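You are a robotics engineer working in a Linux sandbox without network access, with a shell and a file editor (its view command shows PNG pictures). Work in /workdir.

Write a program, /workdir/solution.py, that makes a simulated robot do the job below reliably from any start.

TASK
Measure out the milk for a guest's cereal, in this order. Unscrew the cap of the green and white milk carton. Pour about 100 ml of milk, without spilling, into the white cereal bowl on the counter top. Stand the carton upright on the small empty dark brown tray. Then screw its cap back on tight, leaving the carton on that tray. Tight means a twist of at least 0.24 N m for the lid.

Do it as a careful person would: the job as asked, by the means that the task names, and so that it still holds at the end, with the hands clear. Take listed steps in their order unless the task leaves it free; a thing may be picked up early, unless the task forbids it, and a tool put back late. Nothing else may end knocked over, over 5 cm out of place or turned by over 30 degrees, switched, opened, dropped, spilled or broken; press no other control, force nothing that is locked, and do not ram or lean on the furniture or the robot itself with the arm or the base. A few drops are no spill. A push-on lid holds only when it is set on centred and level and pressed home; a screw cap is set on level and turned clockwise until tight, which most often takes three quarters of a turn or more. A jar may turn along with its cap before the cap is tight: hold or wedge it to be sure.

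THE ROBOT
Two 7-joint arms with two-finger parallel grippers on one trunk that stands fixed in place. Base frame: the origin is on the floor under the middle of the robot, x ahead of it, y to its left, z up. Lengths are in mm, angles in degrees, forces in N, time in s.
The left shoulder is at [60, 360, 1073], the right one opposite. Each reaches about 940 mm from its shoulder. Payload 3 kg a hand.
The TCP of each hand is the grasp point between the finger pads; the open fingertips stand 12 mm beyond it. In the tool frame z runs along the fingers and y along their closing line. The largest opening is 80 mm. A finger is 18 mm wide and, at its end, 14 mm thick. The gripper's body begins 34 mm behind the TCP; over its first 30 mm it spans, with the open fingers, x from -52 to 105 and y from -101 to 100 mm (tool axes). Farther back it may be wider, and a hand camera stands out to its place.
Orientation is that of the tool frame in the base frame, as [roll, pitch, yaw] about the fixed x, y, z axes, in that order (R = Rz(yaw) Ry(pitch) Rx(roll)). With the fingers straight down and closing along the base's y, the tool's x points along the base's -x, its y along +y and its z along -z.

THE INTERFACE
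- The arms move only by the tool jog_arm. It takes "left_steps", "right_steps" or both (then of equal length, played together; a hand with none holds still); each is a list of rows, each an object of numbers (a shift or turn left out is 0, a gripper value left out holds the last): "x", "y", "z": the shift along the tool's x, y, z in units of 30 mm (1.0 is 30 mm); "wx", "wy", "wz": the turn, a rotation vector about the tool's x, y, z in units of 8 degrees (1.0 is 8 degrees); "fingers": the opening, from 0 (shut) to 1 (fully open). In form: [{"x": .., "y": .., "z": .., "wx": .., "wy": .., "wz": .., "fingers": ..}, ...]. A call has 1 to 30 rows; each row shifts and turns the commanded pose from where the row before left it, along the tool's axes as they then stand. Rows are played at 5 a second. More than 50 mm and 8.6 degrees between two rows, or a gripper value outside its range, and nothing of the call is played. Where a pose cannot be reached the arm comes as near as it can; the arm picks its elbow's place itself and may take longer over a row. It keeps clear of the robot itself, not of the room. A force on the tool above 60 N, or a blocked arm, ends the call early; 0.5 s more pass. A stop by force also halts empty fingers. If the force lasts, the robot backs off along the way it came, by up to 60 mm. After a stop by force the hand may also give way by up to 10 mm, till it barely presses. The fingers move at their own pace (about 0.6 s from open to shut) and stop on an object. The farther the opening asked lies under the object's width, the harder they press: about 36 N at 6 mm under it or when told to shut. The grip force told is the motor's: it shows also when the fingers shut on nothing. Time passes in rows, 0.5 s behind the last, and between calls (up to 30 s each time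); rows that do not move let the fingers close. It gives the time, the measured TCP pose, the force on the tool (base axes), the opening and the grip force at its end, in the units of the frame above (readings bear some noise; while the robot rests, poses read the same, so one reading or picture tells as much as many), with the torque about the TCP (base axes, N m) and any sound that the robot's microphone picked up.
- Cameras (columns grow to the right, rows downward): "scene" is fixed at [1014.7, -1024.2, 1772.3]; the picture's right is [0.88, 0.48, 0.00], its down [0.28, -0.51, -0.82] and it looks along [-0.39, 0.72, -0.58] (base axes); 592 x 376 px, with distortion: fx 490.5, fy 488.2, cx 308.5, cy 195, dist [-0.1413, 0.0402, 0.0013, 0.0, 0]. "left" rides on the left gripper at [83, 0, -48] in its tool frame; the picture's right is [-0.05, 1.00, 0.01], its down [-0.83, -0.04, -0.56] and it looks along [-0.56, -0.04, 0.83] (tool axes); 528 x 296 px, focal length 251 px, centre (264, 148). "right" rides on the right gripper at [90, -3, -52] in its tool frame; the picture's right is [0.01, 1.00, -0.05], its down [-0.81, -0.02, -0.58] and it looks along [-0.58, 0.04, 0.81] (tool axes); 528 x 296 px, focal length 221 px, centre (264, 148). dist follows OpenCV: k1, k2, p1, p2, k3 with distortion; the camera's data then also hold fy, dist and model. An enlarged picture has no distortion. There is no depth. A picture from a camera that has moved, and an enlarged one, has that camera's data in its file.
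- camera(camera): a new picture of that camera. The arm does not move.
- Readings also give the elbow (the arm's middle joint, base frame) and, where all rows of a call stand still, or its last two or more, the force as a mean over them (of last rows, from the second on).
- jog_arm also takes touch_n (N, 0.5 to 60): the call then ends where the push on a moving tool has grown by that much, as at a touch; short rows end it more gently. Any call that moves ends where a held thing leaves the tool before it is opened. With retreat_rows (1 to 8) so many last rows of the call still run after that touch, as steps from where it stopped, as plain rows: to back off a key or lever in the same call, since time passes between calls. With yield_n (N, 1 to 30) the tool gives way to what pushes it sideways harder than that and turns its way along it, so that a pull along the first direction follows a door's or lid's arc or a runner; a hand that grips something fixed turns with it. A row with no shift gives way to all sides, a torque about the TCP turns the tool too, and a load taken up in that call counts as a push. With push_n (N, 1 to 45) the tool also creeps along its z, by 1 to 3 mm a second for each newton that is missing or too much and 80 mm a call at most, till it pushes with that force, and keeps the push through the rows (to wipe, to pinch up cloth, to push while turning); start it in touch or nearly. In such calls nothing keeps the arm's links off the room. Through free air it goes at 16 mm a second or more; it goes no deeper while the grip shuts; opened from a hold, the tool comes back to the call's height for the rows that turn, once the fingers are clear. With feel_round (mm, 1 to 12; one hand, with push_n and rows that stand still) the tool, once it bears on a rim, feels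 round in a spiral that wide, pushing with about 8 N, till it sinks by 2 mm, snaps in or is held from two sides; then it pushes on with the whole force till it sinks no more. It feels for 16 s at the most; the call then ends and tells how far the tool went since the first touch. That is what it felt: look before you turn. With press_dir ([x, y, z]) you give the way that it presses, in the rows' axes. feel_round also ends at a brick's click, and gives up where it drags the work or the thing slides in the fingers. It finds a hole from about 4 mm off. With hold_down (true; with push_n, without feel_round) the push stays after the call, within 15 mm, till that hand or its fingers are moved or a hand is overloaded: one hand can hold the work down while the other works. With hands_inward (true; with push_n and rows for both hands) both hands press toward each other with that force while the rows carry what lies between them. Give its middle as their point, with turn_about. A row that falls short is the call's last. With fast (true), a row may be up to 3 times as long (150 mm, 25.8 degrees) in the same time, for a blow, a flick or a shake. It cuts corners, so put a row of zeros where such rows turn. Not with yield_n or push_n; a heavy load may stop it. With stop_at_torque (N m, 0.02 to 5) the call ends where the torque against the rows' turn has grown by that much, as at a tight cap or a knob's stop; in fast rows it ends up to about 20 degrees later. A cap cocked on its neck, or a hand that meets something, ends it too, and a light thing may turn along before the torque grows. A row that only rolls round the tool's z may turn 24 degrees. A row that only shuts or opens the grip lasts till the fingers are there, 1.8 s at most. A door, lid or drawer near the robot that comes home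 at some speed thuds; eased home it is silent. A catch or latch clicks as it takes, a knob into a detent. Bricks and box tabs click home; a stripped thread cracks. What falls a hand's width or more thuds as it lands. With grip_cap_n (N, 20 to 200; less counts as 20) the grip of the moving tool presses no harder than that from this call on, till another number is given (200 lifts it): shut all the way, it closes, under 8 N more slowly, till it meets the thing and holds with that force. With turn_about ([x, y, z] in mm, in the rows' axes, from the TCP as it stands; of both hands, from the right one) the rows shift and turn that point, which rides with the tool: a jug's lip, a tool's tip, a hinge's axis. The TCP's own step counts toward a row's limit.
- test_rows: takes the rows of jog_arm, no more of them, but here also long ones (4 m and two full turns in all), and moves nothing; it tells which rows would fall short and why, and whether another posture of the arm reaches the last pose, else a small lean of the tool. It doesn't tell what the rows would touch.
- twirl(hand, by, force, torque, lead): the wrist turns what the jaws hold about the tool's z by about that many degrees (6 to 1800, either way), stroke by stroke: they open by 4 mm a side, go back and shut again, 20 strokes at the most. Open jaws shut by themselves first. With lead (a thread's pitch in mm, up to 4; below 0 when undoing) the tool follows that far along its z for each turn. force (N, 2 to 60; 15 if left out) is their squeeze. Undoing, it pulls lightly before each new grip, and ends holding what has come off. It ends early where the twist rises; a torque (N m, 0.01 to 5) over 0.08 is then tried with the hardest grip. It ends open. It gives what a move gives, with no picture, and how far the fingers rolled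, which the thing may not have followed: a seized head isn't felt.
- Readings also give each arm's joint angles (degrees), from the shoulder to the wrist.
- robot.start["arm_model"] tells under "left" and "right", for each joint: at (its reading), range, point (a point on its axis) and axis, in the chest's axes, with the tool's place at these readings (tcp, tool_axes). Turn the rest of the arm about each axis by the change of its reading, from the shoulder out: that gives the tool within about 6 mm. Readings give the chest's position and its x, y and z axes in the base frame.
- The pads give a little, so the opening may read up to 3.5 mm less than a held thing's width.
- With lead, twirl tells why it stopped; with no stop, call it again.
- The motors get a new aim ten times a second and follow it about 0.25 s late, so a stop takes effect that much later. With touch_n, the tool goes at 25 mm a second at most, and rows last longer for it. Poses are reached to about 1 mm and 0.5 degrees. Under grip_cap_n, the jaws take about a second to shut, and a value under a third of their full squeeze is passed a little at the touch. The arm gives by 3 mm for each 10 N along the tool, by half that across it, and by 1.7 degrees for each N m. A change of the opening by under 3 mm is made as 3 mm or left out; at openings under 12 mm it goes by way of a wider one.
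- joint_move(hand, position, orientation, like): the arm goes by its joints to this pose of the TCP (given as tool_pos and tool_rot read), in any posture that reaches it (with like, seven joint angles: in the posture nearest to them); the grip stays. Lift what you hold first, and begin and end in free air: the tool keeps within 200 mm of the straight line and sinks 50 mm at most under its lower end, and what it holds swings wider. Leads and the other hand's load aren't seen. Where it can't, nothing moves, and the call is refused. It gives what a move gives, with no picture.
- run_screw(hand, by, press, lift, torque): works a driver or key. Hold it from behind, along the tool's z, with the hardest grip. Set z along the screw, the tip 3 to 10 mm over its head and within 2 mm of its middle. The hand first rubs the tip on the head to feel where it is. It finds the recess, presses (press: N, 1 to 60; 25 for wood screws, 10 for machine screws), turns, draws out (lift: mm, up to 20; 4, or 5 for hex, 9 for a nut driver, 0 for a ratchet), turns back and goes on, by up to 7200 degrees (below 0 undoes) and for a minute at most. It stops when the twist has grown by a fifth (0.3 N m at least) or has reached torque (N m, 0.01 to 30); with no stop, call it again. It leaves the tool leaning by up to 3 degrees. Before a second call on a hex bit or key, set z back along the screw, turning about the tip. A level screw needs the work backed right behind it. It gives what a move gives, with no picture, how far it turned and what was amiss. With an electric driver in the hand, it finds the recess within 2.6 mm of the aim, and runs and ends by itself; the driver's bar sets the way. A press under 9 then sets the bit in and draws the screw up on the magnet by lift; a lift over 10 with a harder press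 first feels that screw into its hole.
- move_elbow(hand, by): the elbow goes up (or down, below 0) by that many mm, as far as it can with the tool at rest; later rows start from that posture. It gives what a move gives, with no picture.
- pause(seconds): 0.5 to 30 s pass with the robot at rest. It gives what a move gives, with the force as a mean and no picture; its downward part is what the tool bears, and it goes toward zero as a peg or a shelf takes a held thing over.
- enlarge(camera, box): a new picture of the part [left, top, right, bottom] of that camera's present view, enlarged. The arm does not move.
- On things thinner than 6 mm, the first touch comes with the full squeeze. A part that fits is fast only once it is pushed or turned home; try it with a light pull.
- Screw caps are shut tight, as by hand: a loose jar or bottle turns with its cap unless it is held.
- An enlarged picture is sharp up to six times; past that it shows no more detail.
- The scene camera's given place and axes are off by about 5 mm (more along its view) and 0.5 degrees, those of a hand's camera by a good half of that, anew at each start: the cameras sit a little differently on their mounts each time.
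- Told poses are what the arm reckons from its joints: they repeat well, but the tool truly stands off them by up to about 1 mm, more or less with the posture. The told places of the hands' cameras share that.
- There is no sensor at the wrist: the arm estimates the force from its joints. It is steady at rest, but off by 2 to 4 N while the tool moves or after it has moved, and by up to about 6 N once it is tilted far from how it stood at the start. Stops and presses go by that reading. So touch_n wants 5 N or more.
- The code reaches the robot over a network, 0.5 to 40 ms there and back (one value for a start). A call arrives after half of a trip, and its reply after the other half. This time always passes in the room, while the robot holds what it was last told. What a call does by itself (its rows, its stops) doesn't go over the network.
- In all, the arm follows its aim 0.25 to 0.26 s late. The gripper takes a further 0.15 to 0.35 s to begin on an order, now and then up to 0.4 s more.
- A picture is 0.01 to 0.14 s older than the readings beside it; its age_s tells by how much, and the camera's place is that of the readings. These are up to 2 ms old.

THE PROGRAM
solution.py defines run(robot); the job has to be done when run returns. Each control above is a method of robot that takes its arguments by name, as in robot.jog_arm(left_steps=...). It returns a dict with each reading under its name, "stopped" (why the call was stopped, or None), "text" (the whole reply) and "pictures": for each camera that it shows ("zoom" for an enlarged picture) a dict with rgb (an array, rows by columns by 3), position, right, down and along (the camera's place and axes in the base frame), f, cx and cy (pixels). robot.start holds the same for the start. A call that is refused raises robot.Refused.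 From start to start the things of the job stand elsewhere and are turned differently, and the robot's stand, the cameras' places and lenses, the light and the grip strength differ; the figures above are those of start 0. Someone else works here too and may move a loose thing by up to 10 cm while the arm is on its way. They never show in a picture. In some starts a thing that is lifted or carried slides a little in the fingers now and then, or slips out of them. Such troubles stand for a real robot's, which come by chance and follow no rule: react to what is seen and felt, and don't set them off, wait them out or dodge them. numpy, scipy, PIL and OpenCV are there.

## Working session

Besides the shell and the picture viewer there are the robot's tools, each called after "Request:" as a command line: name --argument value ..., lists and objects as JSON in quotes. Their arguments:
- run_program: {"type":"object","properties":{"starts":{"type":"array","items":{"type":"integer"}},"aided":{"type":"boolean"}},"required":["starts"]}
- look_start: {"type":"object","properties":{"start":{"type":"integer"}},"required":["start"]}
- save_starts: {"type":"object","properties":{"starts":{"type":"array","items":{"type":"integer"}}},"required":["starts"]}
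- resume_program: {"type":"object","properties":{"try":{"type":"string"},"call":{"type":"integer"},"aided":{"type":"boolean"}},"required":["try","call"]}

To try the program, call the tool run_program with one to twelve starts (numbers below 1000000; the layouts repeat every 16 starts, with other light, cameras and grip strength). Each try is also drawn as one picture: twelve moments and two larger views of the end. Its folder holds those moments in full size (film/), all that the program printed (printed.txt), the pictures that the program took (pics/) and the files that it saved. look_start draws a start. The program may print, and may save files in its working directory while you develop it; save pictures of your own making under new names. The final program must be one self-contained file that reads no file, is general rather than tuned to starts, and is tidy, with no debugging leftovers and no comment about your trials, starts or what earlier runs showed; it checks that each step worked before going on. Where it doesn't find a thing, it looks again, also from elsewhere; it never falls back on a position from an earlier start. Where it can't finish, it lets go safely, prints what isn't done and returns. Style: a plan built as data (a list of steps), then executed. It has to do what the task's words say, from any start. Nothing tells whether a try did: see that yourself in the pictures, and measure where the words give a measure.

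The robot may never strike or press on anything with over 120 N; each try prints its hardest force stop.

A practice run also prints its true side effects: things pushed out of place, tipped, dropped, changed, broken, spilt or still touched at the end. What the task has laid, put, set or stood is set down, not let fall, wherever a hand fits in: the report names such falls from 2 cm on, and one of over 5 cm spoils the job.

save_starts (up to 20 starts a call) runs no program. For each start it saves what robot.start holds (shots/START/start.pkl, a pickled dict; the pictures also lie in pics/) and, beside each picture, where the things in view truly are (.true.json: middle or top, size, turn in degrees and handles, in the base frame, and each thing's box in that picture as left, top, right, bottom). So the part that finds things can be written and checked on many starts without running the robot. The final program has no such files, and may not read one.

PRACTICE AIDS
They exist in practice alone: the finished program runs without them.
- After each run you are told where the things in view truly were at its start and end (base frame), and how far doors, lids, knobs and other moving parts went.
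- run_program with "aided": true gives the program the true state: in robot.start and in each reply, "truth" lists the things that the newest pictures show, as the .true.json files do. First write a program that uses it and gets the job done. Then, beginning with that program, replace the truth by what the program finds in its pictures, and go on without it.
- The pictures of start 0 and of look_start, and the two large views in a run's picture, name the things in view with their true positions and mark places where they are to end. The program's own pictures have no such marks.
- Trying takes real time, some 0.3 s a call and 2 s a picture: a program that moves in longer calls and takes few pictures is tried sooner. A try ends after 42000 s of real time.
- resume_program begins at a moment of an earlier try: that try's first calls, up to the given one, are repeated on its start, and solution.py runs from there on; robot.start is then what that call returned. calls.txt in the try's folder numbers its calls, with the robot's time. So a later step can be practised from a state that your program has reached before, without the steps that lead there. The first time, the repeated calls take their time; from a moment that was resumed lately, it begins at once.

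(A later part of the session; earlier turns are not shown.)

```bash
cd /workdir && cat dev/d_plan.py
```

```text
# --------------------------------------------------------------------------
# Choosing poses
# --------------------------------------------------------------------------

GRIP_HEIGHT = 122.0         # the carton is held this far over its foot ...
GRIP_SHORT = 6.0            # ... and this far short of its middle, clear of the palm
STAND_OFF = 85.0            # where the approach to it begins
SWING_HEIGHT = 400.0        # over the counter; postures are changed up there
OVER_CARTON = 320.0         # over the counter; a hand that points down passes over the carton there
CAP_GRIP = 234.0            # TCP over the carton's foot when the cap is held
HOVER = 45.0                # over that, where the cap or neck is looked at
CARRY_HEIGHT = 30.0         # the carried carton's foot over the counter
POUR_SKEW = 15.0            # tipping a little forward, too, lifts the gripper's end clear of the bowl
LIP_SHORT = 11.0            # the lip stays this far short of the bowl's middle
EASY = 25.0                 # slack (degrees) and clearance (mm) that count as ample

Grip = namedtuple("Grip", "ease yaw posture holding")
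Pour = namedtuple("Pour", "ease yaw side way holding")
Stand = namedtuple("Stand", "ease yaw way")


def grip_pose(foot, yaw, back=0.0, up=0.0):
    return foot + (GRIP_HEIGHT + up) * UP - (GRIP_SHORT + back) * heading(yaw), fingers_level(yaw)


def held_foot(pose):
    return pose[0] + pose[1] @ [-GRIP_HEIGHT, 0, GRIP_SHORT]


def carton_balls(foot, axis):
    return np.array([np.r_[foot + height * axis, 48.0] for height in (40, 90, 140, 190)])


def laden_balls(model, postures):
    """The balls of an arm and the carton that it holds, in all these postures."""
    balls = []
    for posture in postures:
        pose = model.forward(posture)[:2]
        balls += [model.balls(posture), carton_balls(held_foot(pose), pose[1][:, 0])]
    return np.vstack(balls)


def bowl_gap(balls, bowl):
    """Least distance from the balls to the cylinder round the bowl."""
    out = np.maximum(level_distance(balls[:, :3], bowl.rim) - bowl.radius - 2, 0)
    return (np.hypot(out, np.maximum(balls[:, 2] - bowl.rim[2], 0)) - balls[:, 3]).min()


def tray_gap(point, tray):
    local = (turn(UP, -tray.yaw) @ (point - tray.middle))[:2]
    return np.linalg.norm(np.maximum(np.abs(local) - TRAY_HALF, 0))


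def rate(model, joints, poses, counter, bowl, others=()):
    """How easy the moves are (least slack or clearance; 0 or less: not possible), and the last posture."""
    postures = model.track(joints, poses)
    if postures is None:
        return -1.0, joints
    ease = EASY
    for posture in postures:
        balls = model.balls(posture)
        ease = min(ease, model.slack(posture), 4 * ((balls[:, 2] - balls[:, 3]).min() - counter),
                   4 * bowl_gap(balls, bowl), ball_gap(balls, np.vstack([model.other_base, *others])))
    return ease, postures[-1]


def grips(model, carton, bowl):
    """The ways to take the carton from the side that faces the other arm, the easiest first."""
    found = []
    outward = bearing(carton.foot - model.shoulder)
    sense = np.sign(model.axes[0][2])
    for yaw in carton.yaw + 90.0 * np.arange(4):
        slant = wrap(yaw - outward)
        if not 15 < slant * np.sign(model.shoulder[1]) < 125:
            continue
        for swivel in (0, 25, 50):
            seed = np.array([sense * outward + swivel, 20, -swivel, 125, -100, 75, -25])
            holding = model.solve(grip_pose(carton.foot, yaw), seed, 40)
            if holding is None:
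                continue
            way = [grip_pose(carton.foot, yaw), grip_pose(carton.foot, yaw, STAND_OFF),
                   grip_pose(carton.foot, yaw, STAND_OFF, SWING_HEIGHT - GRIP_HEIGHT)]
            ease, posture = rate(model, holding, way, carton.foot[2], bowl)
            if ease > 3:
                found.append(Grip(ease + 0.05 * model.slack(holding) - 0.1 * abs(slant), outward + slant, posture, holding))
    return sorted(found, key=lambda grip: -grip.ease)


def box_edges(low, high):
    """Points along the edges of a box."""
    points = grid(*np.linspace(low, high, 15).T)
    return points[(np.isclose(points, low) | np.isclose(points, high)).sum(axis=1) >= 2]


# The gripper's body, its fingers and its camera, in tool axes; the carton, from the middle of its foot.
HAND_PARTS = np.array([box_edges([-24, -101, -95], [24, 101, -34]), box_edges([-11, -60, -34], [11, 60, 12]),
                       box_edges([68, -20, -75], [108, 20, -36])])
CARTON_SHAPE = box_edges([-35, -35, 0], [35, 35, TOP_HEIGHT + 3])


def laden_parts(sag):
    """The hand's parts and the carton that has slid down by sag, in tool axes."""
    return np.vstack([HAND_PARTS, [CARTON_SHAPE[:, ::-1] + [-GRIP_HEIGHT - sag, 0, GRIP_SHORT]]])


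def pour_pose(bowl, counter, yaw, side, tilt, sag=0.0):
    """The hand's lowest safe pose with the carton tipped toward its left (side 1) or right (-1).

    The lip is over the bowl from 50 degrees of tilt on.
    """
    def tipped(angle):
        return turn(heading(toward + 90), angle) @ fingers_level(yaw)

    toward = yaw + side * (90 - POUR_SKEW)
    lip = bowl.rim - (LIP_SHORT + np.interp(tilt, [0, 50], [50, 0])) * heading(toward)
    pos = at_height(lip - tipped(max(tilt, 50)) @ [NECK_HEIGHT - GRIP_HEIGHT - sag, 0, GRIP_SHORT], 0)
    points = pos + np.vstack([*laden_parts(sag), laden_parts(sag + 12)[-1]]) @ tipped(tilt).T
    outside = level_distance(points, bowl.rim) - bowl.radius
    floor = np.interp(outside, [6, 22], [bowl.rim[2] + 9, counter + 14])
    carried = counter + GRIP_HEIGHT + sag + CARRY_HEIGHT - tilt
    return at_height(pos, max(carried, (floor - points[:, 2]).max())), tipped(tilt)


def carry_way(start, end, bowl):
    """Poses that take the upright carton from start to end, round the bowl."""
    way = []
    for pos, rot in between(start, end, 20, 5):
        away = at_height(pos - bowl.rim, 0)
        lack = bowl.radius + 70 - np.linalg.norm(away)
        way.append((pos + max(lack, 0) * unit(away), rot))
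    return way[:-1] + [end]


def pours(model, joints, counter, bowl):
    """The ways to pour from the robot's side of the bowl, the best first."""
    found = []
    start = model.forward(joints)[:2]
    held_yaw = bearing(start[1][:, 2])
    for side in (1, -1):
        for slant in range(-60, 61, 15):
            yaw = held_yaw + wrap(bearing(bowl.rim) + slant - (90 - POUR_SKEW) * side - held_yaw)
            if abs(yaw - held_yaw) > 110:
                continue
            tilts = [pour_pose(bowl, counter, yaw, side, tilt) for tilt in (0, 25, 50, 75, 95)]
            way = carry_way((at_height(start[0], tilts[0][0][2]), start[1]), tilts[0], bowl)
            ease, holding = rate(model, joints, way[::-3][::-1], counter, bowl)
            if ease > 3:
                ease = min(ease, rate(model, holding, tilts[1:], counter, bowl)[0])
            if ease > 3:
                found.append(Pour(ease + 0.05 * slant * side, yaw, side, way, holding))
    return sorted(found, key=lambda pour: -pour.ease)


def cap_posture(model, foot):
    """The posture of an arm that hovers over a carton standing at foot, or None."""
    pose = foot + (CAP_GRIP + HOVER) * UP, fingers_down(bearing(foot - model.shoulder))
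    postures = model.track(model.rest, [pose])
    return postures[-1] if postures and model.slack(postures[-1]) > 14 else None


def stands(model, joints, counter, bowl, tray, capper_model):
    """The ways to bring the carton over the tray that leave room for the other arm, the best first."""
    found = []
    start = model.forward(joints)[:2]
    held_yaw, foot = bearing(start[1][:, 2]), at_height(tray.middle, counter)
    capping = cap_posture(capper_model, foot)
    if capping is None:
        return found
    for askew in range(0, 360, 15):
        yaw = held_yaw + wrap(tray.yaw + askew - held_yaw)
        if abs(wrap(yaw - bearing(foot))) > 75 or abs(yaw - held_yaw) > 120:
            continue
        way = carry_way(start, grip_pose(foot, yaw, up=start[0][2] - counter - GRIP_HEIGHT), bowl)
        ease, over = rate(model, joints, way[::-3][::-1], counter, bowl)
        if ease > 3:
            leaving = [grip_pose(foot, yaw), grip_pose(foot, yaw, STAND_OFF)]
            ease = min(ease, rate(model, over, leaving, counter, bowl, capper_model.balls(capping))[0])
        if ease > 3:
            found.append(Stand(ease - 0.05 * abs(wrap(yaw - bearing(foot))) - 0.01 * wrap(askew, 90) ** 2, yaw, way))
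    return sorted(found, key=lambda stand: -stand.ease)


def picking_turn(model, place, bowl, carton):
    """The tool's easiest turn for reaching straight down to a place on the counter, or None."""
    found = []
    for slant in range(-90, 91, 30):
        rot = fingers_down(bearing(place - model.shoulder) + slant)
        ease = rate(model, model.rest, [(place + up * UP, rot) for up in (OVER_CARTON, 0)], place[2] - 20, bowl,
                    carton_balls(carton.foot, UP))[0]
        found.append((rot, ease - 0.02 * abs(slant)))
    return best_fit(found, 8)[0]


def sight_gap(eye, points, balls):
    """Least distance from the balls to the lines of sight from the eye to the points."""
    parts = np.linspace(0, 1, 25)[:, None, None]
    along = (eye + parts * (points - eye)).reshape(-1, 3)
    return ball_gap(np.column_stack([along, np.zeros(len(along))]), balls)


def watching_pose(arm, bowl, passing, staying):
    """A pose that looks steeply into the bowl, clear of the balls passing and not blocked by those staying."""
    found = []
    inside = circle(bowl.rim - 25 * UP, 0.8 * bowl.radius, 8)
    for slant, out, up in itertools.product(range(-60, 61, 15), (170, 220, 270, 330, 400), (280, 350)):
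        eye = bowl.rim + out * heading(bearing(arm.model.shoulder - bowl.rim) + slant) + up * UP
        if level_distance(eye, 0) > level_distance(bowl.rim, 0):
            continue
        pose = arm.looking(eye, bowl.rim, 12)
        postures = arm.model.track(arm.joints, [pose])
        if postures is None or arm.model.slack(postures[-1]) < 15:
            continue
        if ball_gap(arm.model.balls(postures[-1]), passing) > 30:
            blocked = max(0.0, 5 - sight_gap(eye, inside, staying))
            found.append((min(math.degrees(math.atan2(up, out)), 60) - blocked, pose))
    return max(found, key=lambda entry: entry[0])[1] if found else None
```

```bash
cd /workdir && cat dev/e_job.py dev/dbg.py dev/x_drop.py
```

```text
# --------------------------------------------------------------------------
# The job
# --------------------------------------------------------------------------

CARTON_FORCE = 20.0         # N; the carton is crushed by a hard grip
CAP_FORCE = 30.0
CAP_OPENING = 44.0
THREAD_PITCH = 3.0
TIGHT_TORQUE = 0.45         # N m; well over the 0.24 asked for, as the twist is only estimated

# Where the pair of cameras stands to look over the counter, and where it aims.
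LOOKOUTS = np.array([[[380, 0, 1450], [640, 0, 880]], [[350, 80, 1430], [580, 300, 880]],
                     [[350, -80, 1430], [580, -300, 880]], [[470, 0, 1440], [760, 0, 880]]], float)


class Job:
    """What is known of the things, and the steps that work on them."""

    def __init__(self, robot):
        self.link = Link(robot)
        self.arms = [Arm(self.link, "left"), Arm(self.link, "right")]
        self.capper = self.holder = None
        self.carton = self.bowl = self.tray = self.counter = None
        self.capped, self.holding, self.lifted = True, False, False
        self.held, self.sag = None, 0.0
        self.pour, self.poured = None, 0.0

    def perform(self, step):
        """Does a step; if the carton slips from the fingers, takes it again and begins the step anew."""
        for slips in range(4):
            with contextlib.suppress(Slip):
                if slips:
                    self.take_carton_again()
                return step(self)
        raise Failure("the carton keeps slipping out of the fingers")

    # ---- looking

    def in_the_way(self):
        """The shapes of the carton and the arm that holds it."""
        if not self.holding:
            return [self.carton.foot + CARTON_SHAPE @ turn(UP, self.carton.yaw).T]
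        pos, rot = self.holder.pose
        return [*(pos + laden_parts(self.sag) @ rot.T), *ball_shapes(self.holder.model.balls(self.holder.joints))]

    def view(self, place, reach, arm=None):
        """A close-up, by default from the cap hand, without what the carton and its arm cover."""
        return (arm or self.capper).close_up(place, reach).behind(self.in_the_way())

    def take_lookout(self, eye, aim):
        aside = np.array([0.0, 1.0, 0.0])
        poses = {arm: arm.looking(eye + 170 * arm.side * aside, aim + 60 * arm.side * aside, 5) for arm in self.arms}
        for arm in sorted(self.arms, key=lambda arm: arm.side * (arm.pose[0][1] - poses[arm][0][1])):
            arm.follow(between(arm.pose, poses[arm], 45, 8))

    def survey(self):
        """Finds carton, bowl and tray, and gives the cap to the arm nearer to the tray."""
        bowls, trays = [], []
        for number, lookout in enumerate(LOOKOUTS):
            self.take_lookout(*lookout)
            if number == 0:
                for arm in self.arms:
                    arm.lens_error = find_lens_error(arm.close_up(arm.pose[0], 38).seen_from(arm.pose), arm.gap)
            pictures = [arm.picture() for arm in self.arms]
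            self.carton = find_carton(pictures, True) or find_carton(pictures[::-1], True) or self.carton
            if self.carton is None:
                continue
            self.counter = self.carton.foot[2]
            for arm, picture in zip(self.arms, pictures):
                bowl, tray = (find(picture.behind(self.in_the_way()), self.counter)[0] for find in (find_bowl, find_tray))
                if bowl:
                    bowls.append(find_bowl(self.view(bowl.rim, 110, arm), self.counter))
                if tray:
                    trays.append(find_tray(self.view(tray.middle, 130, arm), self.counter))
            self.bowl, self.tray = best_fit(bowls, 0)[0], best_fit(trays, 0)[0]
            if self.bowl and self.tray:
                self.capper, self.holder = sorted(
                    self.arms, key=lambda arm: level_distance(arm.model.shoulder, self.tray.middle)
                    - level_distance(arm.model.shoulder, self.bowl.rim))
                return
        missing = [name for name in ("carton", "bowl", "tray") if getattr(self, name) is None]
        raise Failure(f"the {missing[0]} was not found")

    def stand_by(self, target, aside=420.0, ahead=400.0):
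        """Takes the cap hand up to its own side, looking at the target."""
        capper = self.capper
        eye = np.array([ahead, capper.side * np.clip(capper.side * target[1] + aside, aside - 90, 560), self.counter + 560])
        capper.rise_to(self.counter + 350)
        capper.go(capper.looking(eye, target, 10))

    def look_for(self, name, find, place):
        """The bowl or the tray as the cap hand's camera shows it now: near its place, or from elsewhere."""
        for standpoint in (None, (420, 400), (250, 500), (420, 580)):
            if standpoint:
                self.stand_by(place, *standpoint)
            thing = find(self.view(place, 130), self.counter)[0]
            if thing is None:
                rough = find(self.view(place, 260), self.counter)[0]
                thing = rough and find(self.view(rough[0], 130), self.counter)[0]
            if thing:
                return thing
        raise Failure(f"the {name} is not seen any more")

    def see_carton(self, arm):
        """The carton as this arm's camera shows it now, near where it was or elsewhere, and the picture."""
        picture = arm.close_up(self.carton.foot + TOP_HEIGHT * UP, 70)
        carton, match = fit_carton([picture], self.carton, self.capped)
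        if match < 0.75:
            picture = arm.close_up(self.carton.foot + TOP_HEIGHT * UP, 180)
            carton = find_carton([picture], self.capped, self.carton.foot[2])
        return carton, picture

    def has_moved(self, carton):
        return level_distance(carton.foot, self.carton.foot) > 12 or abs(wrap(carton.yaw - self.carton.yaw, 90)) > 10

    # ---- taking and carrying the carton

    def choose_grip(self):
        model = self.holder.model
        for grip in grips(model, self.carton, self.bowl):
            ways = pours(model, grip.holding, self.counter, self.bowl)
            if ways and stands(model, ways[0].holding, self.counter, self.bowl, self.tray, self.capper.model):
                return grip
        raise Failure("the carton, bowl and tray can't all be reached")

    def reach_round_carton(self):
        """Brings the open fingers round the carton, looking on the way. False if it is not where it was."""
        holder, grip = self.holder, self.choose_grip()
        self.stand_by(self.carton.foot + TOP_HEIGHT * UP)
        holder.swing(grip.posture)
        yaw, pictures = grip.yaw, []
        for up in (190, 110):
            holder.go(grip_pose(self.carton.foot, yaw, STAND_OFF, up))
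            carton, picture = self.see_carton(holder)
            if carton is None or self.has_moved(carton):
                return False
            pictures.append(picture)
        self.carton = fit_carton(pictures, carton, self.capped)[0]
        yaw += wrap(self.carton.yaw - yaw, 90)
        for back, up in ((STAND_OFF, 20), (55, 0), (0, 0)):
            pose = grip_pose(self.carton.foot, yaw, back, up)
            holder.feel(pose, 9, step=5)
            carton = self.see_carton(self.capper)[0]
            if not holder.is_at(pose) or (carton is not None and self.has_moved(carton)):
                holder.feel(grip_pose(self.carton.foot, yaw, STAND_OFF, up), 15, step=5)
                return False
        return True

    def find_carton_again(self):
        self.holder.rise_to(self.counter + SWING_HEIGHT)
        carton = self.see_carton(self.holder)[0]
        for standpoint in ((420, 400), (330, 520), (520, 330)):
            if carton is None:
                self.stand_by(self.carton.foot + TOP_HEIGHT * UP, *standpoint)
                carton = self.see_carton(self.capper)[0]
        if carton is None:
            raise Failure("no upright carton is to be seen any more")
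        self.carton = carton

    def shut_on_carton(self):
        self.holding, self.sag = True, 0.0
        self.held = Carton(np.array([GRIP_SHORT, 0, -GRIP_HEIGHT]),
                           90.0 * round((self.carton.yaw - bearing(self.holder.pose[1][:, 2])) / 90))
        if not 58 < self.holder.grip(CARTON_FORCE) < 71:
            raise Slip("the fingers did not close on the carton's sides")

    def take_carton(self):
        for _ in range(6):
            if self.holding:
                return
            if self.reach_round_carton():
                self.shut_on_carton()
            else:
                self.find_carton_again()
        raise Failure("the fingers did not get round the carton")

    def take_carton_again(self):
        note("SLIP", self.holder.gap)
        pose = self.holder.pose
        self.carton = Carton(at_height(held_foot(pose), self.counter), bearing(pose[1][:, 2]) + self.held.yaw)
        self.lifted = False
        self.leave_carton()
        self.find_carton_again()
        self.take_carton()

    def leave_carton(self):
        holder = self.holder
        holder.set_gap(80)
        self.holding = False
        self.stand_by(self.carton.foot + TOP_HEIGHT * UP)
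        holder.shift(-STAND_OFF * holder.pose[1][:, 2], step=15)
        holder.go((holder.pose[0] + 60 * UP, fingers_level(bearing(holder.pose[1][:, 2]))))

    def carry(self, way):
        stopped = self.holder.follow(way)
        if stopped:
            note("carry stopped", stopped)
            self.holder.load(0.5)
        if self.holder.gap < 55:
            raise Slip("the carton slipped out of the fingers")
        if not self.holder.is_at(way[-1]):
            raise Failure(f"the carton could not be carried all the way ({stopped or 'out of reach'})")

    def see_sag(self):
        pos, rot = self.holder.pose
        self.sag = find_sag(self.holder.picture().seen_from((pos, rot @ fingers_level(0).T)), self.held)
        note("sag", self.sag, self.held.yaw)

    def lift_carton(self, height=CARRY_HEIGHT):
        """Brings the carton's foot to that height over the counter, however far it has slid in the fingers."""
        self.lifted = True
        for _ in range(3):
            self.see_sag()
            (pos, rot), z = self.holder.pose, self.counter + GRIP_HEIGHT + self.sag + height
            if pos[2] > z - 4:
                return
            self.carry(between((pos, rot), (at_height(pos, z), rot), 12, 5, True))

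    def set_carton_down(self, floor):
        """Lowers the carton till it is borne, lets it stand by itself, and takes hold of it again."""
        holder = self.holder
        pos, rot = holder.pose
        for _ in range(6):
            height = holder.pose[0][2]
            touched = holder.feel((at_height(pos, floor + GRIP_HEIGHT - 14), rot), 6, step=1.5)
            if holder.gap < 55:
                raise Slip("the carton slipped out of the fingers")
            if touched and height - holder.pose[0][2] < 0.6:
                break
        else:
            raise Failure("the carton did not come to stand on anything")
        self.lifted = False
        holder.set_gap(80)
        holder.go((at_height(holder.pose[0], floor + GRIP_HEIGHT), rot), step=8)
        self.carton = Carton(held_foot(holder.pose), bearing(rot[:, 2]) + self.held.yaw)
        self.shut_on_carton()

    def bring_within_reach(self):
        """Moves a carton that the cap hand can't reach to a free spot nearer to it."""
        foot, model = self.carton.foot, self.capper.model
        if cap_posture(model, foot) is not None:
            return
        pos, rot = self.holder.pose
        inward = bearing(model.shoulder - foot)
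        for distance, slant in itertools.product(range(20, 220, 20), (0, 20, -20, 40, -40, 60)):
            shift = distance * heading(inward + self.capper.side * slant)
            if (tray_gap(foot + shift, self.tray) > 55 and level_distance(foot + shift, self.bowl.rim) > 140
                    and cap_posture(model, foot + 0.85 * shift) is not None
                    and rate(self.holder.model, self.holder.joints, [(pos + shift, rot)], self.counter, self.bowl)[0] > 5):
                self.lift_carton()
                self.carry(carry_way(self.holder.pose, (self.holder.pose[0] + shift, rot), self.bowl))
                self.set_carton_down(self.counter)
                return
        raise Failure("there is no spot where both hands reach the carton")

    # ---- the cap

    def locate_spout(self):
        """Looks at the held carton's top from two sides; ends hovering over it. Gives the pictures."""
        capper, foot, pictures = self.capper, self.carton.foot, []
        outward = bearing(foot - capper.model.shoulder)
        if level_distance(capper.pose[0], foot) > 20:
            capper.go((foot + (CAP_GRIP + HOVER + 45) * UP - 40 * heading(outward), fingers_down(outward - 45)))
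        for slant in (-45, 45):
            capper.go((foot + (CAP_GRIP + HOVER) * UP, fingers_down(outward + slant)))
            pictures.append(capper.close_up(foot + TOP_HEIGHT * UP, 60))
        carton = find_carton(pictures, self.capped, foot[2])
        if carton is None:
            raise Failure("the carton's top is not seen where it is held")
        self.carton = carton
        return pictures

    def over_spout(self, up):
        return self.carton.foot + (CAP_GRIP + up) * UP, fingers_down(bearing(-self.capper.pose[1][:, 0]))

    def holds_cap(self):
        return abs(self.capper.gap - 2 * CAP_RADIUS) < 4

    def unscrew_cap(self):
        capper = self.capper
        for _ in range(3):
            capper.set_gap(CAP_OPENING)
            self.locate_spout()
            capper.go(self.over_spout(18), step=15)
            capper.feel(self.over_spout(0), 9)
            if capper.is_at(self.over_spout(0), 2.5):
                reply = self.link.call("twirl", hand=capper.name, by=-1080, force=CAP_FORCE, lead=-THREAD_PITCH / 3)
                note("unscrew", reply["stopped"], reply["fingers rolled"])
                if "come off" in (reply["stopped"] or "") and self.holds_cap():
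                    self.capped = False
                    capper.go(self.over_spout(HOVER), step=8)
                    return
            capper.set_gap(CAP_OPENING)
            capper.go(self.over_spout(HOVER), step=15)
        raise Failure("the cap did not come off")

    def screw_cap_on(self):
        capper = self.capper
        self.locate_spout()
        if not self.holds_cap():
            raise Failure("the cap is not in the fingers any more")
        capper.go(self.over_spout(26), self.over_spout(17), step=10)
        capper.jog([{}] * 12, push_n=8)
        note("seated", capper.pose[0] - self.carton.foot)
        reply = self.link.call("twirl", hand=capper.name, by=900, force=CAP_FORCE, lead=THREAD_PITCH, torque=TIGHT_TORQUE)
        note("screw", reply["stopped"], reply["fingers rolled"])
        capper.go(self.over_spout(HOVER), step=15)
        self.capped = True
        self.locate_spout()

    # ---- pouring

    def tipped(self, tilts):
        return [pour_pose(self.bowl, self.counter, self.pour.yaw, self.pour.side, tilt, self.sag) for tilt in tilts]

    @property
    def tilt(self):
        return math.degrees(math.acos(min(self.holder.pose[1][2, 0], 1)))

    def tip_gently(self, tilt):
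        rows = 3 + round(abs(tilt - self.tilt) / 5)
        parts = (1 - np.cos(np.linspace(0, np.pi, rows + 1)[1:])) / 2
        self.carry(self.tipped(self.tilt + parts * (tilt - self.tilt)))

    def choose_pour(self):
        """Sets the way to pour and gives the pose from which the cap hand can watch it."""
        holder = self.holder
        for self.pour in pours(holder.model, holder.joints, self.counter, self.bowl):
            postures = holder.model.track(holder.joints, self.pour.way[::-3][::-1] + self.tipped((25, 50, 65, 80)))
            watch = postures and watching_pose(self.capper, self.bowl, laden_balls(holder.model, postures),
                                               laden_balls(holder.model, postures[-2:]))
            if watch:
                return watch
        raise Failure("there is no way to pour into the bowl and watch it")

    def bowl_is_there(self):
        bowl, match = fit_bowl(self.view(self.bowl.rim, 100), self.bowl)
        note("bowl there", match, bowl.rim - self.bowl.rim)
        if match < 0.4 or level_distance(bowl.rim, self.bowl.rim) > 8:
            return False
        self.bowl = bowl
        return True

    def carry_to_bowl(self):
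        holder, capper = self.holder, self.capper
        if level_distance(capper.pose[0], self.carton.foot) < 20:
            capper.shift(50 * UP + 45 * heading(bearing(capper.model.shoulder - capper.pose[0])))
        for _ in range(6):
            watch = self.choose_pour()
            capper.go(watch)
            planned, self.bowl = self.bowl, self.look_for("bowl", find_bowl, self.bowl.rim)
            if level_distance(planned.rim, self.bowl.rim) < 15:
                capper.go(watch)
                self.lift_carton()
                self.carry(carry_way(holder.pose, self.tipped([0])[0], self.bowl))
                if self.bowl_is_there():
                    return
        raise Failure("the bowl does not stay in one place")

    def pour_milk(self):
        if self.poured < 85:
            self.carry_to_bowl()
            experiment(self)
            self.tip_gently(0)

    # ---- the tray

    def tray_is_there(self):
        tray, match = fit_tray(self.view(self.tray.middle, 130), self.tray, 0.2)
        note("tray there", match, tray.middle - self.tray.middle)
        return match > 0.6 and level_distance(tray.middle, self.tray.middle) < 8

    def stand_on_tray(self):
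        holder = self.holder
        self.lift_carton()
        for _ in range(4):
            self.stand_by(self.tray.middle + 120 * UP)
            self.tray = self.look_for("tray", find_tray, self.tray.middle)
            ways = stands(holder.model, holder.joints, self.counter, self.bowl, self.tray, self.capper.model)
            if not ways:
                raise Failure("the tray can't be reached")
            way = [holder.pose] + ways[0].way
            near = max(1, [tray_gap(held_foot(pose), self.tray) < 90 for pose in way].index(True))
            self.carry(way[:near])
            self.lift_carton(CARRY_HEIGHT + 8)
            over = [(at_height(pos, holder.pose[0][2]), rot) for pos, rot in way[near - 1:]]
            self.carry(over)
            if self.tray_is_there():
                self.set_carton_down(self.counter + TRAY_FLOOR)
                if self.tray_is_there():
                    return
                self.lift_carton()
            self.carry(over[::-1])
        raise Failure("the tray does not stay in one place")

    # ---- the end

    def clear_hands(self):
        self.leave_carton()

    def give_up(self):
        """Stands a lifted carton where it last stood and takes the hands away."""
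        with contextlib.suppress(Failure):
            if self.lifted:
                if self.tilt > 5:
                    self.tip_gently(0)
                pose = self.holder.pose
                self.carry(carry_way(pose, (pose[0] + at_height(self.carton.foot - held_foot(pose), 0), pose[1]), self.bowl))
                self.set_carton_down(self.carton.foot[2])
            if self.holding and not self.capped:
                self.screw_cap_on()
        with contextlib.suppress(Failure):
            if self.holding and not self.lifted:
                self.leave_carton()


PLAN = [
    ("find the carton, the bowl and the tray", Job.survey),
    ("take hold of the carton", Job.take_carton),
    ("bring the carton within reach of both hands", Job.bring_within_reach),
    ("unscrew the cap", Job.unscrew_cap),
    ("pour 100 ml of milk into the bowl", Job.pour_milk),
    ("stand the carton on the tray", Job.stand_on_tray),
    ("screw the cap on tight", Job.screw_cap_on),
    ("take the hands away", Job.clear_hands),
]


def run(robot):
    job = Job(robot)
    for number, (name, step) in enumerate(PLAN):
        try:
            job.perform(step)
        except Failure as failure:
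            job.give_up()
            print(f"Could not {name}: {failure}.")
            print("Not done:", "; ".join(name for name, _ in PLAN[number:]))
            return
    print("Done.")
import pickle, time as _time
_N=[0]; _T={}; _T0=_time.time()
_call=Link.call
def _logged(self, control, **kw):
    r=_call(self, control, **kw); _N[0]+=1
    for t in r.get('truth') or []: _T[t['name']]=t
    slim={k:v for k,v in self.readings.items() if k not in ('pictures','arm_model','text','truth')}
    with open('log.pkl','ab') as f: pickle.dump({'n':_N[0],'control':control,'kw':kw,'r':slim,'text':r['text'],'pic':next(iter(r['pictures'].values()),None),'truth':r.get('truth'),'tag':_T.get('tag'),'wall':_time.time()-_T0}, f)
    return r
Link.call=_logged
def tag(t): _T['tag']=t
np.set_printoptions(precision=1,suppress=True,linewidth=200)
def note(*a):
    with open('notes.txt','a') as f: print(_N[0],*[round(float(x),2) if isinstance(x,(float,np.floating)) else x for x in a],file=f)
def _wrap(name, step):
    def f(job):
        tag(step.__name__); step(job); note('DONE',step.__name__,job.link.time,int(_time.time()-_T0),*([job.carton.foot,job.carton.yaw,job.bowl.rim,job.tray.middle] if job.tray else []))
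        pickle.dump({**{k:(tuple(v) if isinstance(v,tuple) else v) for k,v in vars(job).items() if isinstance(v,(tuple,float,int,bool,np.ndarray))},'lens':{a.name:a.lens_error for a in job.arms}},open(f'state_{step.__name__}.pkl','wb'))
    return name,f
PLAN[:]=[_wrap(*p) for p in PLAN]
def drops(self):
    c,h=self.capper,self.holder
    self.leave_carton(); h.rise_to(self.counter+SWING_HEIGHT); h.swing(h.model.rest)
    h.go((np.array([400,h.side*330,self.counter+450]),fingers_down(0)))
    rng=np.random.default_rng(int(self.counter*100))
    spot=(self.carton.foot+self.tray.middle)/2; spot=at_height(spot+70*heading(bearing(spot)),self.counter)
    for i in range(7):
        yaw=bearing(spot-c.model.shoulder)
        rot=turn(heading(yaw+90),rng.uniform(-20,20))@fingers_down(yaw)
        c.rise_to(self.counter+310); c.go((spot+310*UP,rot)); tag('drop')
        c.jog([{'y':.4,'fingers':.4},{'y':.4},{'y':-.4},{'y':-.4}]); c.set_gap(CAP_OPENING); c.load(1.5)
        _T.pop('lid',None); c.go(c.looking(spot+480*UP-200*heading(yaw),spot,8)); tag('wide'); c.picture(); c.close_up(spot,130)
        if 'lid' not in _T: h.picture(); self.link.call('camera',camera='scene')
        if 'lid' not in _T: note('lost'); return
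        t=_T['lid']; at=np.array(t['centre']); note('landed',at-spot,t['tilt'],t['yaw'],'carton',level_distance(at,self.carton.foot))
        if level_distance(at,self.carton.foot)<125 or at[2]<self.counter-20: note('awkward'); return
        yaw+=wrap(bearing(self.carton.foot-at)-yaw,180)
        c.go((at+300*UP,fingers_down(yaw)),(at+70*UP,fingers_down(yaw))); tag('near'); c.close_up(at,30)
        c.feel((at_height(at,max(at[2],self.counter+12)),fingers_down(yaw)),8); note('picked',c.grip(30),c.pose[0][2]-self.counter); tag('held'); c.shift(40*UP); c.close_up(c.pose[0],25)
        if c.gap<5: return
        if i==1 and self.holds_cap(): c.rise_to(self.counter+350); passes(self,c,h); passes(self,h,c); h.go((np.array([400,h.side*330,self.counter+450]),fingers_down(0))); c.go((np.array([450,c.side*250,self.counter+420]),fingers_down(0)))
def passes(self,giver,taker):
    meet=np.array([480,0,self.counter+400]); tag('pass')
    def pose(arm,back):
        rot=fingers_level(-90*arm.side)@turn(UP,90*arm.side*(arm is self.holder)); return meet-back*rot[:,2],rot
    taker.set_gap(CAP_OPENING)
    for arm in (giver,taker): arm.go(pose(arm,100))
    giver.go(pose(giver,0)); taker.go(pose(taker,50)); taker.close_up(meet,30)
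    note('feel',taker.follow(between(taker.pose,pose(taker,8),4,3),touch_n=9),taker.pose[0]-meet)
    note('taken',taker.grip(30),giver.gap); giver.set_gap(CAP_OPENING); taker.go(pose(taker,100),step=15); note('passed',taker.gap); taker.close_up(taker.pose[0],25)
PLAN[4:]=[('drops',drops)]
Job.give_up=lambda self:None
```

```bash
cd /workdir && cat dev/env.py dev/t_plan.py dev/x_cal.py dev/logs.py dev/t_milk.py dev/t_see.py; ls runs | tail -30; nproc; free -g
```

```text
import sys,os,time; sys.path.insert(0,'/workdir'); sys.path.insert(0,'/workdir/dev'); os.chdir('/workdir')
for _f in ('a_geom.py','b_pic.py','b_see.py','b_milk.py','c_arm.py','d_plan.py'):
    if os.path.exists('dev/'+_f): exec(compile(open('dev/'+_f).read(),_f,'exec'))
import truths,pickle
from logs import read
from mont import mont, Image
np.set_printoptions(precision=1,suppress=True,linewidth=200)
def pose_of(r,h): return np.array(r[h+'_tool_pos'],float), Rotation.from_euler('xyz',r[h+'_tool_rot'],True).as_matrix()
def pics(run,tag=None): return [e for e in read(run) if e['pic'] is not None and (tag is None or e['tag']==tag)]
def hand(e): return e['kw']['camera']
def tr(e): return {t['name']:t for t in e['truth'] or []}
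def im(a): return Image.fromarray(np.clip(a,0,255).astype(np.uint8))
def draw(p,lines,col=(255,0,0),base=None,k=2,closed=False):
    a=cv2.resize(np.clip(p.rgb,0,255).astype(np.uint8),None,fx=k,fy=k,interpolation=cv2.INTER_CUBIC) if base is None else base
    for l in lines:
        cv2.polylines(a,[np.round(((p.pixels(l)+.5)*k-.5)*16).astype(np.int32)],closed,col,1,cv2.LINE_AA,4)
    return a
def show(ims,cols,w,labels=None): mont([im(i) if isinstance(i,np.ndarray) else i for i in ims],'/workdir/pics/m.png',cols,w,labels)
def lens_errors(run):
    out={}
    for e in pics(run,'fingers'):
        h=hand(e); out[h]=find_lens_error(Picture(e['pic']).seen_from(pose_of(e['r'],h)),e['r'][h+'_finger_gap'])
    return out
def cor(e,errs):
    p=Picture(e['pic']); p.position=p.position+pose_of(e['r'],hand(e))[1]@errs[hand(e)]; return p
def tcarton(e):
    c=tr(e)['milk carton']; return Carton(at_height(c['centre'],(c['foot_top_z'][0]+c['foot_top_z'][1]-233+c['centre'][2]-116.5)/3),c['yaw'])
import sys,os,time; sys.path.insert(0,'/workdir'); os.chdir('/workdir')
exec(''.join(open('dev/'+f).read() for f in ('a_geom.py','b_pic.py','b_see.py','b_milk.py','c_arm.py','d_plan.py')))
import truths
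np.set_printoptions(precision=0,suppress=True,linewidth=200)
for s in range(16):
    t0=time.time(); d=truths.start(s); T=truths.truth(s)
    M={h:ArmModel(d,h) for h in ('left','right')}
    c=T['milk carton']; z=c['foot_top_z'][0]
    carton=Carton(at_height(c['centre'],z),c['yaw']); bowl=Bowl(at_height(T['cereal bowl']['centre'],z+56),67.5); tray=Tray(at_height(T['bill tray']['centre'],z+12),T['bill tray']['yaw'])
    G=grips(M['right'],carton,bowl)
    print(s,'cap',cap_posture(M['left'],carton.foot) is not None,[(round(g.ease),round(g.yaw)) for g in G])
    seen=set()
    for g in G:
        if round(g.yaw) in seen: continue
        seen.add(round(g.yaw))
        P=pours(M['right'],g.holding,z,bowl)
        S=stands(M['right'],P[0].holding,z,bowl,tray,M['left']) if P else []
        print('    ',round(g.yaw),g.holding,[(round(p.ease),round(p.yaw),p.side) for p in P[:3]],[(round(p.ease),round(p.yaw)) for p in S[:2]],round(time.time()-t0,1))
def probe(self):
    h=self.holder; tag('probe'); home=h.pose; yaw=bearing(self.bowl.rim-h.model.shoulder)
    self.stand_by(self.carton.foot+TOP_HEIGHT*UP)
    h.jog([{"fingers":0},{},{}])
    rot=fingers_down(yaw); hi=at_height(self.bowl.rim,self.counter+330)
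    h.go((hi-60*heading(yaw),rot))
    h.follow(between(h.pose,(self.bowl.rim+40*UP,rot),45,8))
    if h.is_at((self.bowl.rim+40*UP,rot)):
        h.go((self.bowl.rim-18*UP,rot),step=15)
        for i in range(22):
            h.follow([(self.bowl.rim-(19+i)*UP,rot)]); f=h.load(0.5); note('probe',h.pose[0][2],h.pose[0][2]-self.bowl.rim[2],f)
            if f<-12: break
        h.go((self.bowl.rim+40*UP,rot),step=15)
    h.go((hi-60*heading(yaw),rot)); h.go(home)
def safe_probe(self):
    try: probe(self)
    except Failure as f: note('probe failed',f); self.holder.rise_to(self.counter+400)
def experiment(self):
    holder=self.holder
    onset=min(KNOWN,key=lambda k: level_distance(self.bowl.rim,np.array([*k[:2],0]))+level_distance(self.tray.middle,np.array([*k[2:4],0])))[4]
    look=lambda: self.view(self.bowl.rim+8*UP,82)
    def weigh(name):
        tag(name); p=holder.pose
        for i in range(30):
            self.carry([(p[0]+4*UP,p[1]),p,p,p])
    self.poured=100
    self.see_sag(); home=self.tipped([0])[0]; self.carry([home]); weigh('w0')
    tag('empty'); look(); self.see_sag(); self.tip_gently(60); self.see_sag(); self.tip_gently(onset-4.5); tag('brink'); holder.load(0.5); look()
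    tag('flow1'); self.carry(self.tipped([onset+3.5])); look()
    for i in range(20): holder.load(0.5); look()
    tag('rest1'); self.carry(between(holder.pose,self.tipped([onset-12])[0],45,8))
    for i in range(5): holder.load(0.8); look()
    tag('back'); self.tip_gently(0); tag('full'); look(); self.carry([home]); weigh('w1'); tag('late'); look()
    raise SystemExit0
class SystemExit0(Exception): pass
_run=run
def run(robot):
    try: _run(robot)
    except SystemExit0: print('cal done')
KNOWN=[(615,-272,607,57,81.5),(704,-21,550,168,82.1),(694,-221,605,238,78),(759,-360,573,248,80.2),(624,-426,584,109,85),(775,-278,554,213,80.6)]
import pickle,sys,numpy as np
def read(run):
    out=[]
    with open(f'/workdir/runs/{run}/log.pkl','rb') as f:
        while True:
            try: out.append(pickle.load(f))
            except EOFError: return out
def show(run,h,a,b):
    for e in read(run):
        if a<=e['n']<=b and e['control'] not in('camera','enlarge'):
            r=e['r']; print(e['n'],e['control'][:5],[k[0] if k.endswith('steps') else f'{k}={v}' for k,v in e['kw'].items() if k not in('position','orientation','like')],r['time'],r[h+'_tool_pos'],r[h+'_ft_force'],r[h+'_finger_gap'],r[h+'_grasp_force'],r['stopped'] or '', *[l for l in e['text'].split('\n') if not l.startswith(('left','right','chest','time','stopped'))])
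if __name__=='__main__': show(sys.argv[1],sys.argv[2],int(sys.argv[3]),int(sys.argv[4]))
exec(open('/workdir/dev/env.py').read())
def state(run,step): return pickle.load(open(f'/workdir/runs/{run}/state_{step}.pkl','rb'))
MODEL=ArmModel(pickle.load(open('shots/0/start.pkl','rb')),'right')
def masked(e,st):
    p=cor(e,st['lens']); pos,rot=pose_of(e['r'],'right')
    return p.behind([*(pos+laden_parts(0)@rot.T),*ball_shapes(MODEL.balls(np.array(e['r']['right_joint angles'])))])
TRUE={'011_start100':(55,91),'011_start101':(22,46),'011_start102':(58,93),'011_start103':(20,42),'011_start104':(19,42),'011_start106':(28,50),'011_start107':(51,84),'011_start109':(71,120),'011_start112':(48,85),'011_start115':(16,41),'013_start100':(137,137),'013_start102':(130,130),'013_start104':(117,117),'013_start107':(138,138),'013_start109':(150,150),'013_start112':(121,121)}
for run,true in TRUE.items():
    st=state(run,'unscrew_cap'); P=[e for e in read(run) if e['control']=='enlarge']
    G=lambda *t:[masked(e,st) for e in P if e['tag'] in t]
    p0=G('empty')[0]; b0=fit_bowl(p0,Bowl(*st['bowl']))[0]; bowl,m=fit_rim(p0,b0)
    fits=[fit_rim(p,bowl) for p in G('search')[-2:]+G('flow1')[:2]+G('rest1')[:1]+G('full')[:1]]
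    off=[fit_rim(p0,bowl._replace(rim=bowl.rim+d*heading(a)))[1] for d in (20,50) for a in range(0,360,90)]
    o='%s %s rim %.2f min %.2f shift %.1f off %.2f |'%(run[2:3]+run[-4:],true,m,min(f[1] for f in fits),max(level_distance(f[0].rim,bowl.rim) for f in fits),max(off))
    for t in ('empty','rest1','rest2','full','late'):
        ps=G(t)[-2:]
        if ps: o+=' %s %.0f(%.2f)'%(t[0]+t[-1],*find_milk(ps,bowl))
    print(o)
exec(open('/workdir/dev/env.py').read())
import glob
for s in sorted(int(p.split('/')[1]) for p in glob.glob('shots/*')):
    d=truths.start(s); T=truths.truth(s); ps=[]; t0=time.time()
    for h in ('left','right'):
        p=Picture(d['pictures'][h]); p.position=p.position+pose_of(d,h)[1]@find_lens_error(p.seen_from(pose_of(d,h)),80); ps.append(p)
    c=T['milk carton']; z=c['foot_top_z'][0]; f=at_height(c['centre'],z); o=f'{s} '
    vis=[p.shows(f+223*UP,25) for p in ps]
    C=find_carton(ps,True) if all(vis) else find_carton([ps[int(vis[1])]],True,z) if any(vis) else 0
    o+=f'C{sum(vis)} '+(f'{C.foot-f} {wrap(C.yaw-c["yaw"],180):.0f} {find_carton.match:.2f}' if C else str(C))
    for p in ps:
        t,m=find_tray(p,z); tt=T['bill tray']; v=p.shows(tray_outline(Tray(np.array(tt['centre']),tt['yaw']))).mean()
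        if t or v>.7: o+=f' |T{v:.1f} '+(f'{level_distance(t.middle,tt["centre"]):.0f} {m:.2f}' if t else 'NONE')
    for p in ps:
        b,m=find_bowl(p,z); bb=np.array(T['cereal bowl']['centre'])
        good=[m for b,m in find_bowl.all[1:] if level_distance(b.rim,bb)<12]; bad=[m for b,m in find_bowl.all[1:] if level_distance(b.rim,bb)>=12]
        o+=f' |B {max(good,default=0):.2f}/{max(bad,default=0):.2f}'+(f' {level_distance(b.rim,bb):.0f}' if b else '')
    print(o)
print(time.time()-t0)
010_start3
010_start4
010_start9
011_start100
011_start101
011_start102
011_start103
011_start104
011_start106
011_start107
011_start109
011_start112
011_start115
012_start100
012_start102
012_start104
012_start107
012_start109
012_start112
013_start100
013_start102
013_start104
013_start107
013_start109
013_start112
014_start100
014_start101
014_start104
014_start107
014_start112
2
               total        used        free      shared  buff/cache   available
Mem:               3           0           3           0           0           3
Swap:              0           0           0
```

```bash
cd /workdir && for s in 112 104 100 101; do echo == $s; cat runs/014_start$s/notes.txt | cut -c1-160; done
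```

```text
== 112
9 DONE survey 2.9 23 [ 580.7 -145.9  885.2] 151.11 [ 775.8 -278.3  941.2] [554.  213.4 897.2]
22 DONE take_carton 27.4 63 [ 580.  -142.9  883.9] 150.44 [ 775.8 -278.3  941.2] [554.  213.4 897.2]
22 DONE bring_within_reach 27.4 63 [ 580.  -142.9  883.9] 150.44 [ 775.8 -278.3  941.2] [554.  213.4 897.2]
31 unscrew it has come off its thread and is still held -420.0
32 DONE unscrew_cap 73.6 231 [ 580.9 -146.   884.1] 148.84 [ 775.8 -278.3  941.2] [554.  213.4 897.2]
47 landed [-56.4  45.1   3.8] 180 156.0 carton 229.01
51 picked 26.5 11.75
61 landed [-60.4  55.1   3.8] 0 -88.0 carton 239.04
65 picked 26.2 11.05
75 feel None [ 0.  -7.9  0.3]
76 taken 26.7 26.2
78 passed 26.7
86 feel None [-0.4  7.5 -0.6]
87 taken 26.2 26.7
89 passed 26.2
101 lost
== 104
10 DONE survey 3.1 22 [647.  -26.3 880.8] 165.88 [ 695.7 -221.6  936.8] [604.6 237.7 892.8]
23 DONE take_carton 28.0 63 [646.6 -28.6 878.3] 163.71 [ 695.7 -221.6  936.8] [604.6 237.7 892.8]
23 DONE bring_within_reach 28.0 63 [646.6 -28.6 878.3] 163.71 [ 695.7 -221.6  936.8] [604.6 237.7 892.8]
32 unscrew it has come off its thread and is still held -420.0
33 DONE unscrew_cap 77.1 248 [649.  -29.9 879.9] 163.95 [ 695.7 -221.6  936.8] [604.6 237.7 892.8]
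48 landed [-53.8  14.7   4.2] 0 73.0 carton 160.07
52 picked 26.4 12.4
== 100
9 DONE survey 3.4 19 [566.6 -93.  873.6] 152.9 [ 614.3 -272.   929.6] [606.9  56.9 885.6]
22 DONE take_carton 28.2 58 [566.1 -91.1 873.1] 153.85 [ 614.3 -272.   929.6] [606.9  56.9 885.6]
22 DONE bring_within_reach 28.2 58 [566.1 -91.1 873.1] 153.85 [ 614.3 -272.   929.6] [606.9  56.9 885.6]
31 unscrew it has come off its thread and is still held -420.0
32 DONE unscrew_cap 74.9 218 [567.5 -92.7 873.4] 155.97 [ 614.3 -272.   929.6] [606.9  56.9 885.6]
49 lost
== 101
10 DONE survey 2.9 22 [628.2 -59.5 874.1] 22.9 [ 688.8 -274.2  930.1] [563.  197.7 886.1]
23 DONE take_carton 26.9 61 [626.8 -56.6 872.4] 22.26 [ 688.8 -274.2  930.1] [563.  197.7 886.1]
23 DONE bring_within_reach 26.9 61 [626.8 -56.6 872.4] 22.26 [ 688.8 -274.2  930.1] [563.  197.7 886.1]
32 unscrew it has come off its thread and is still held -421.0
33 DONE unscrew_cap 82.8 261 [627.6 -59.3 872.2] 22.27 [ 688.8 -274.2  930.1] [563.  197.7 886.1]
50 lost
```

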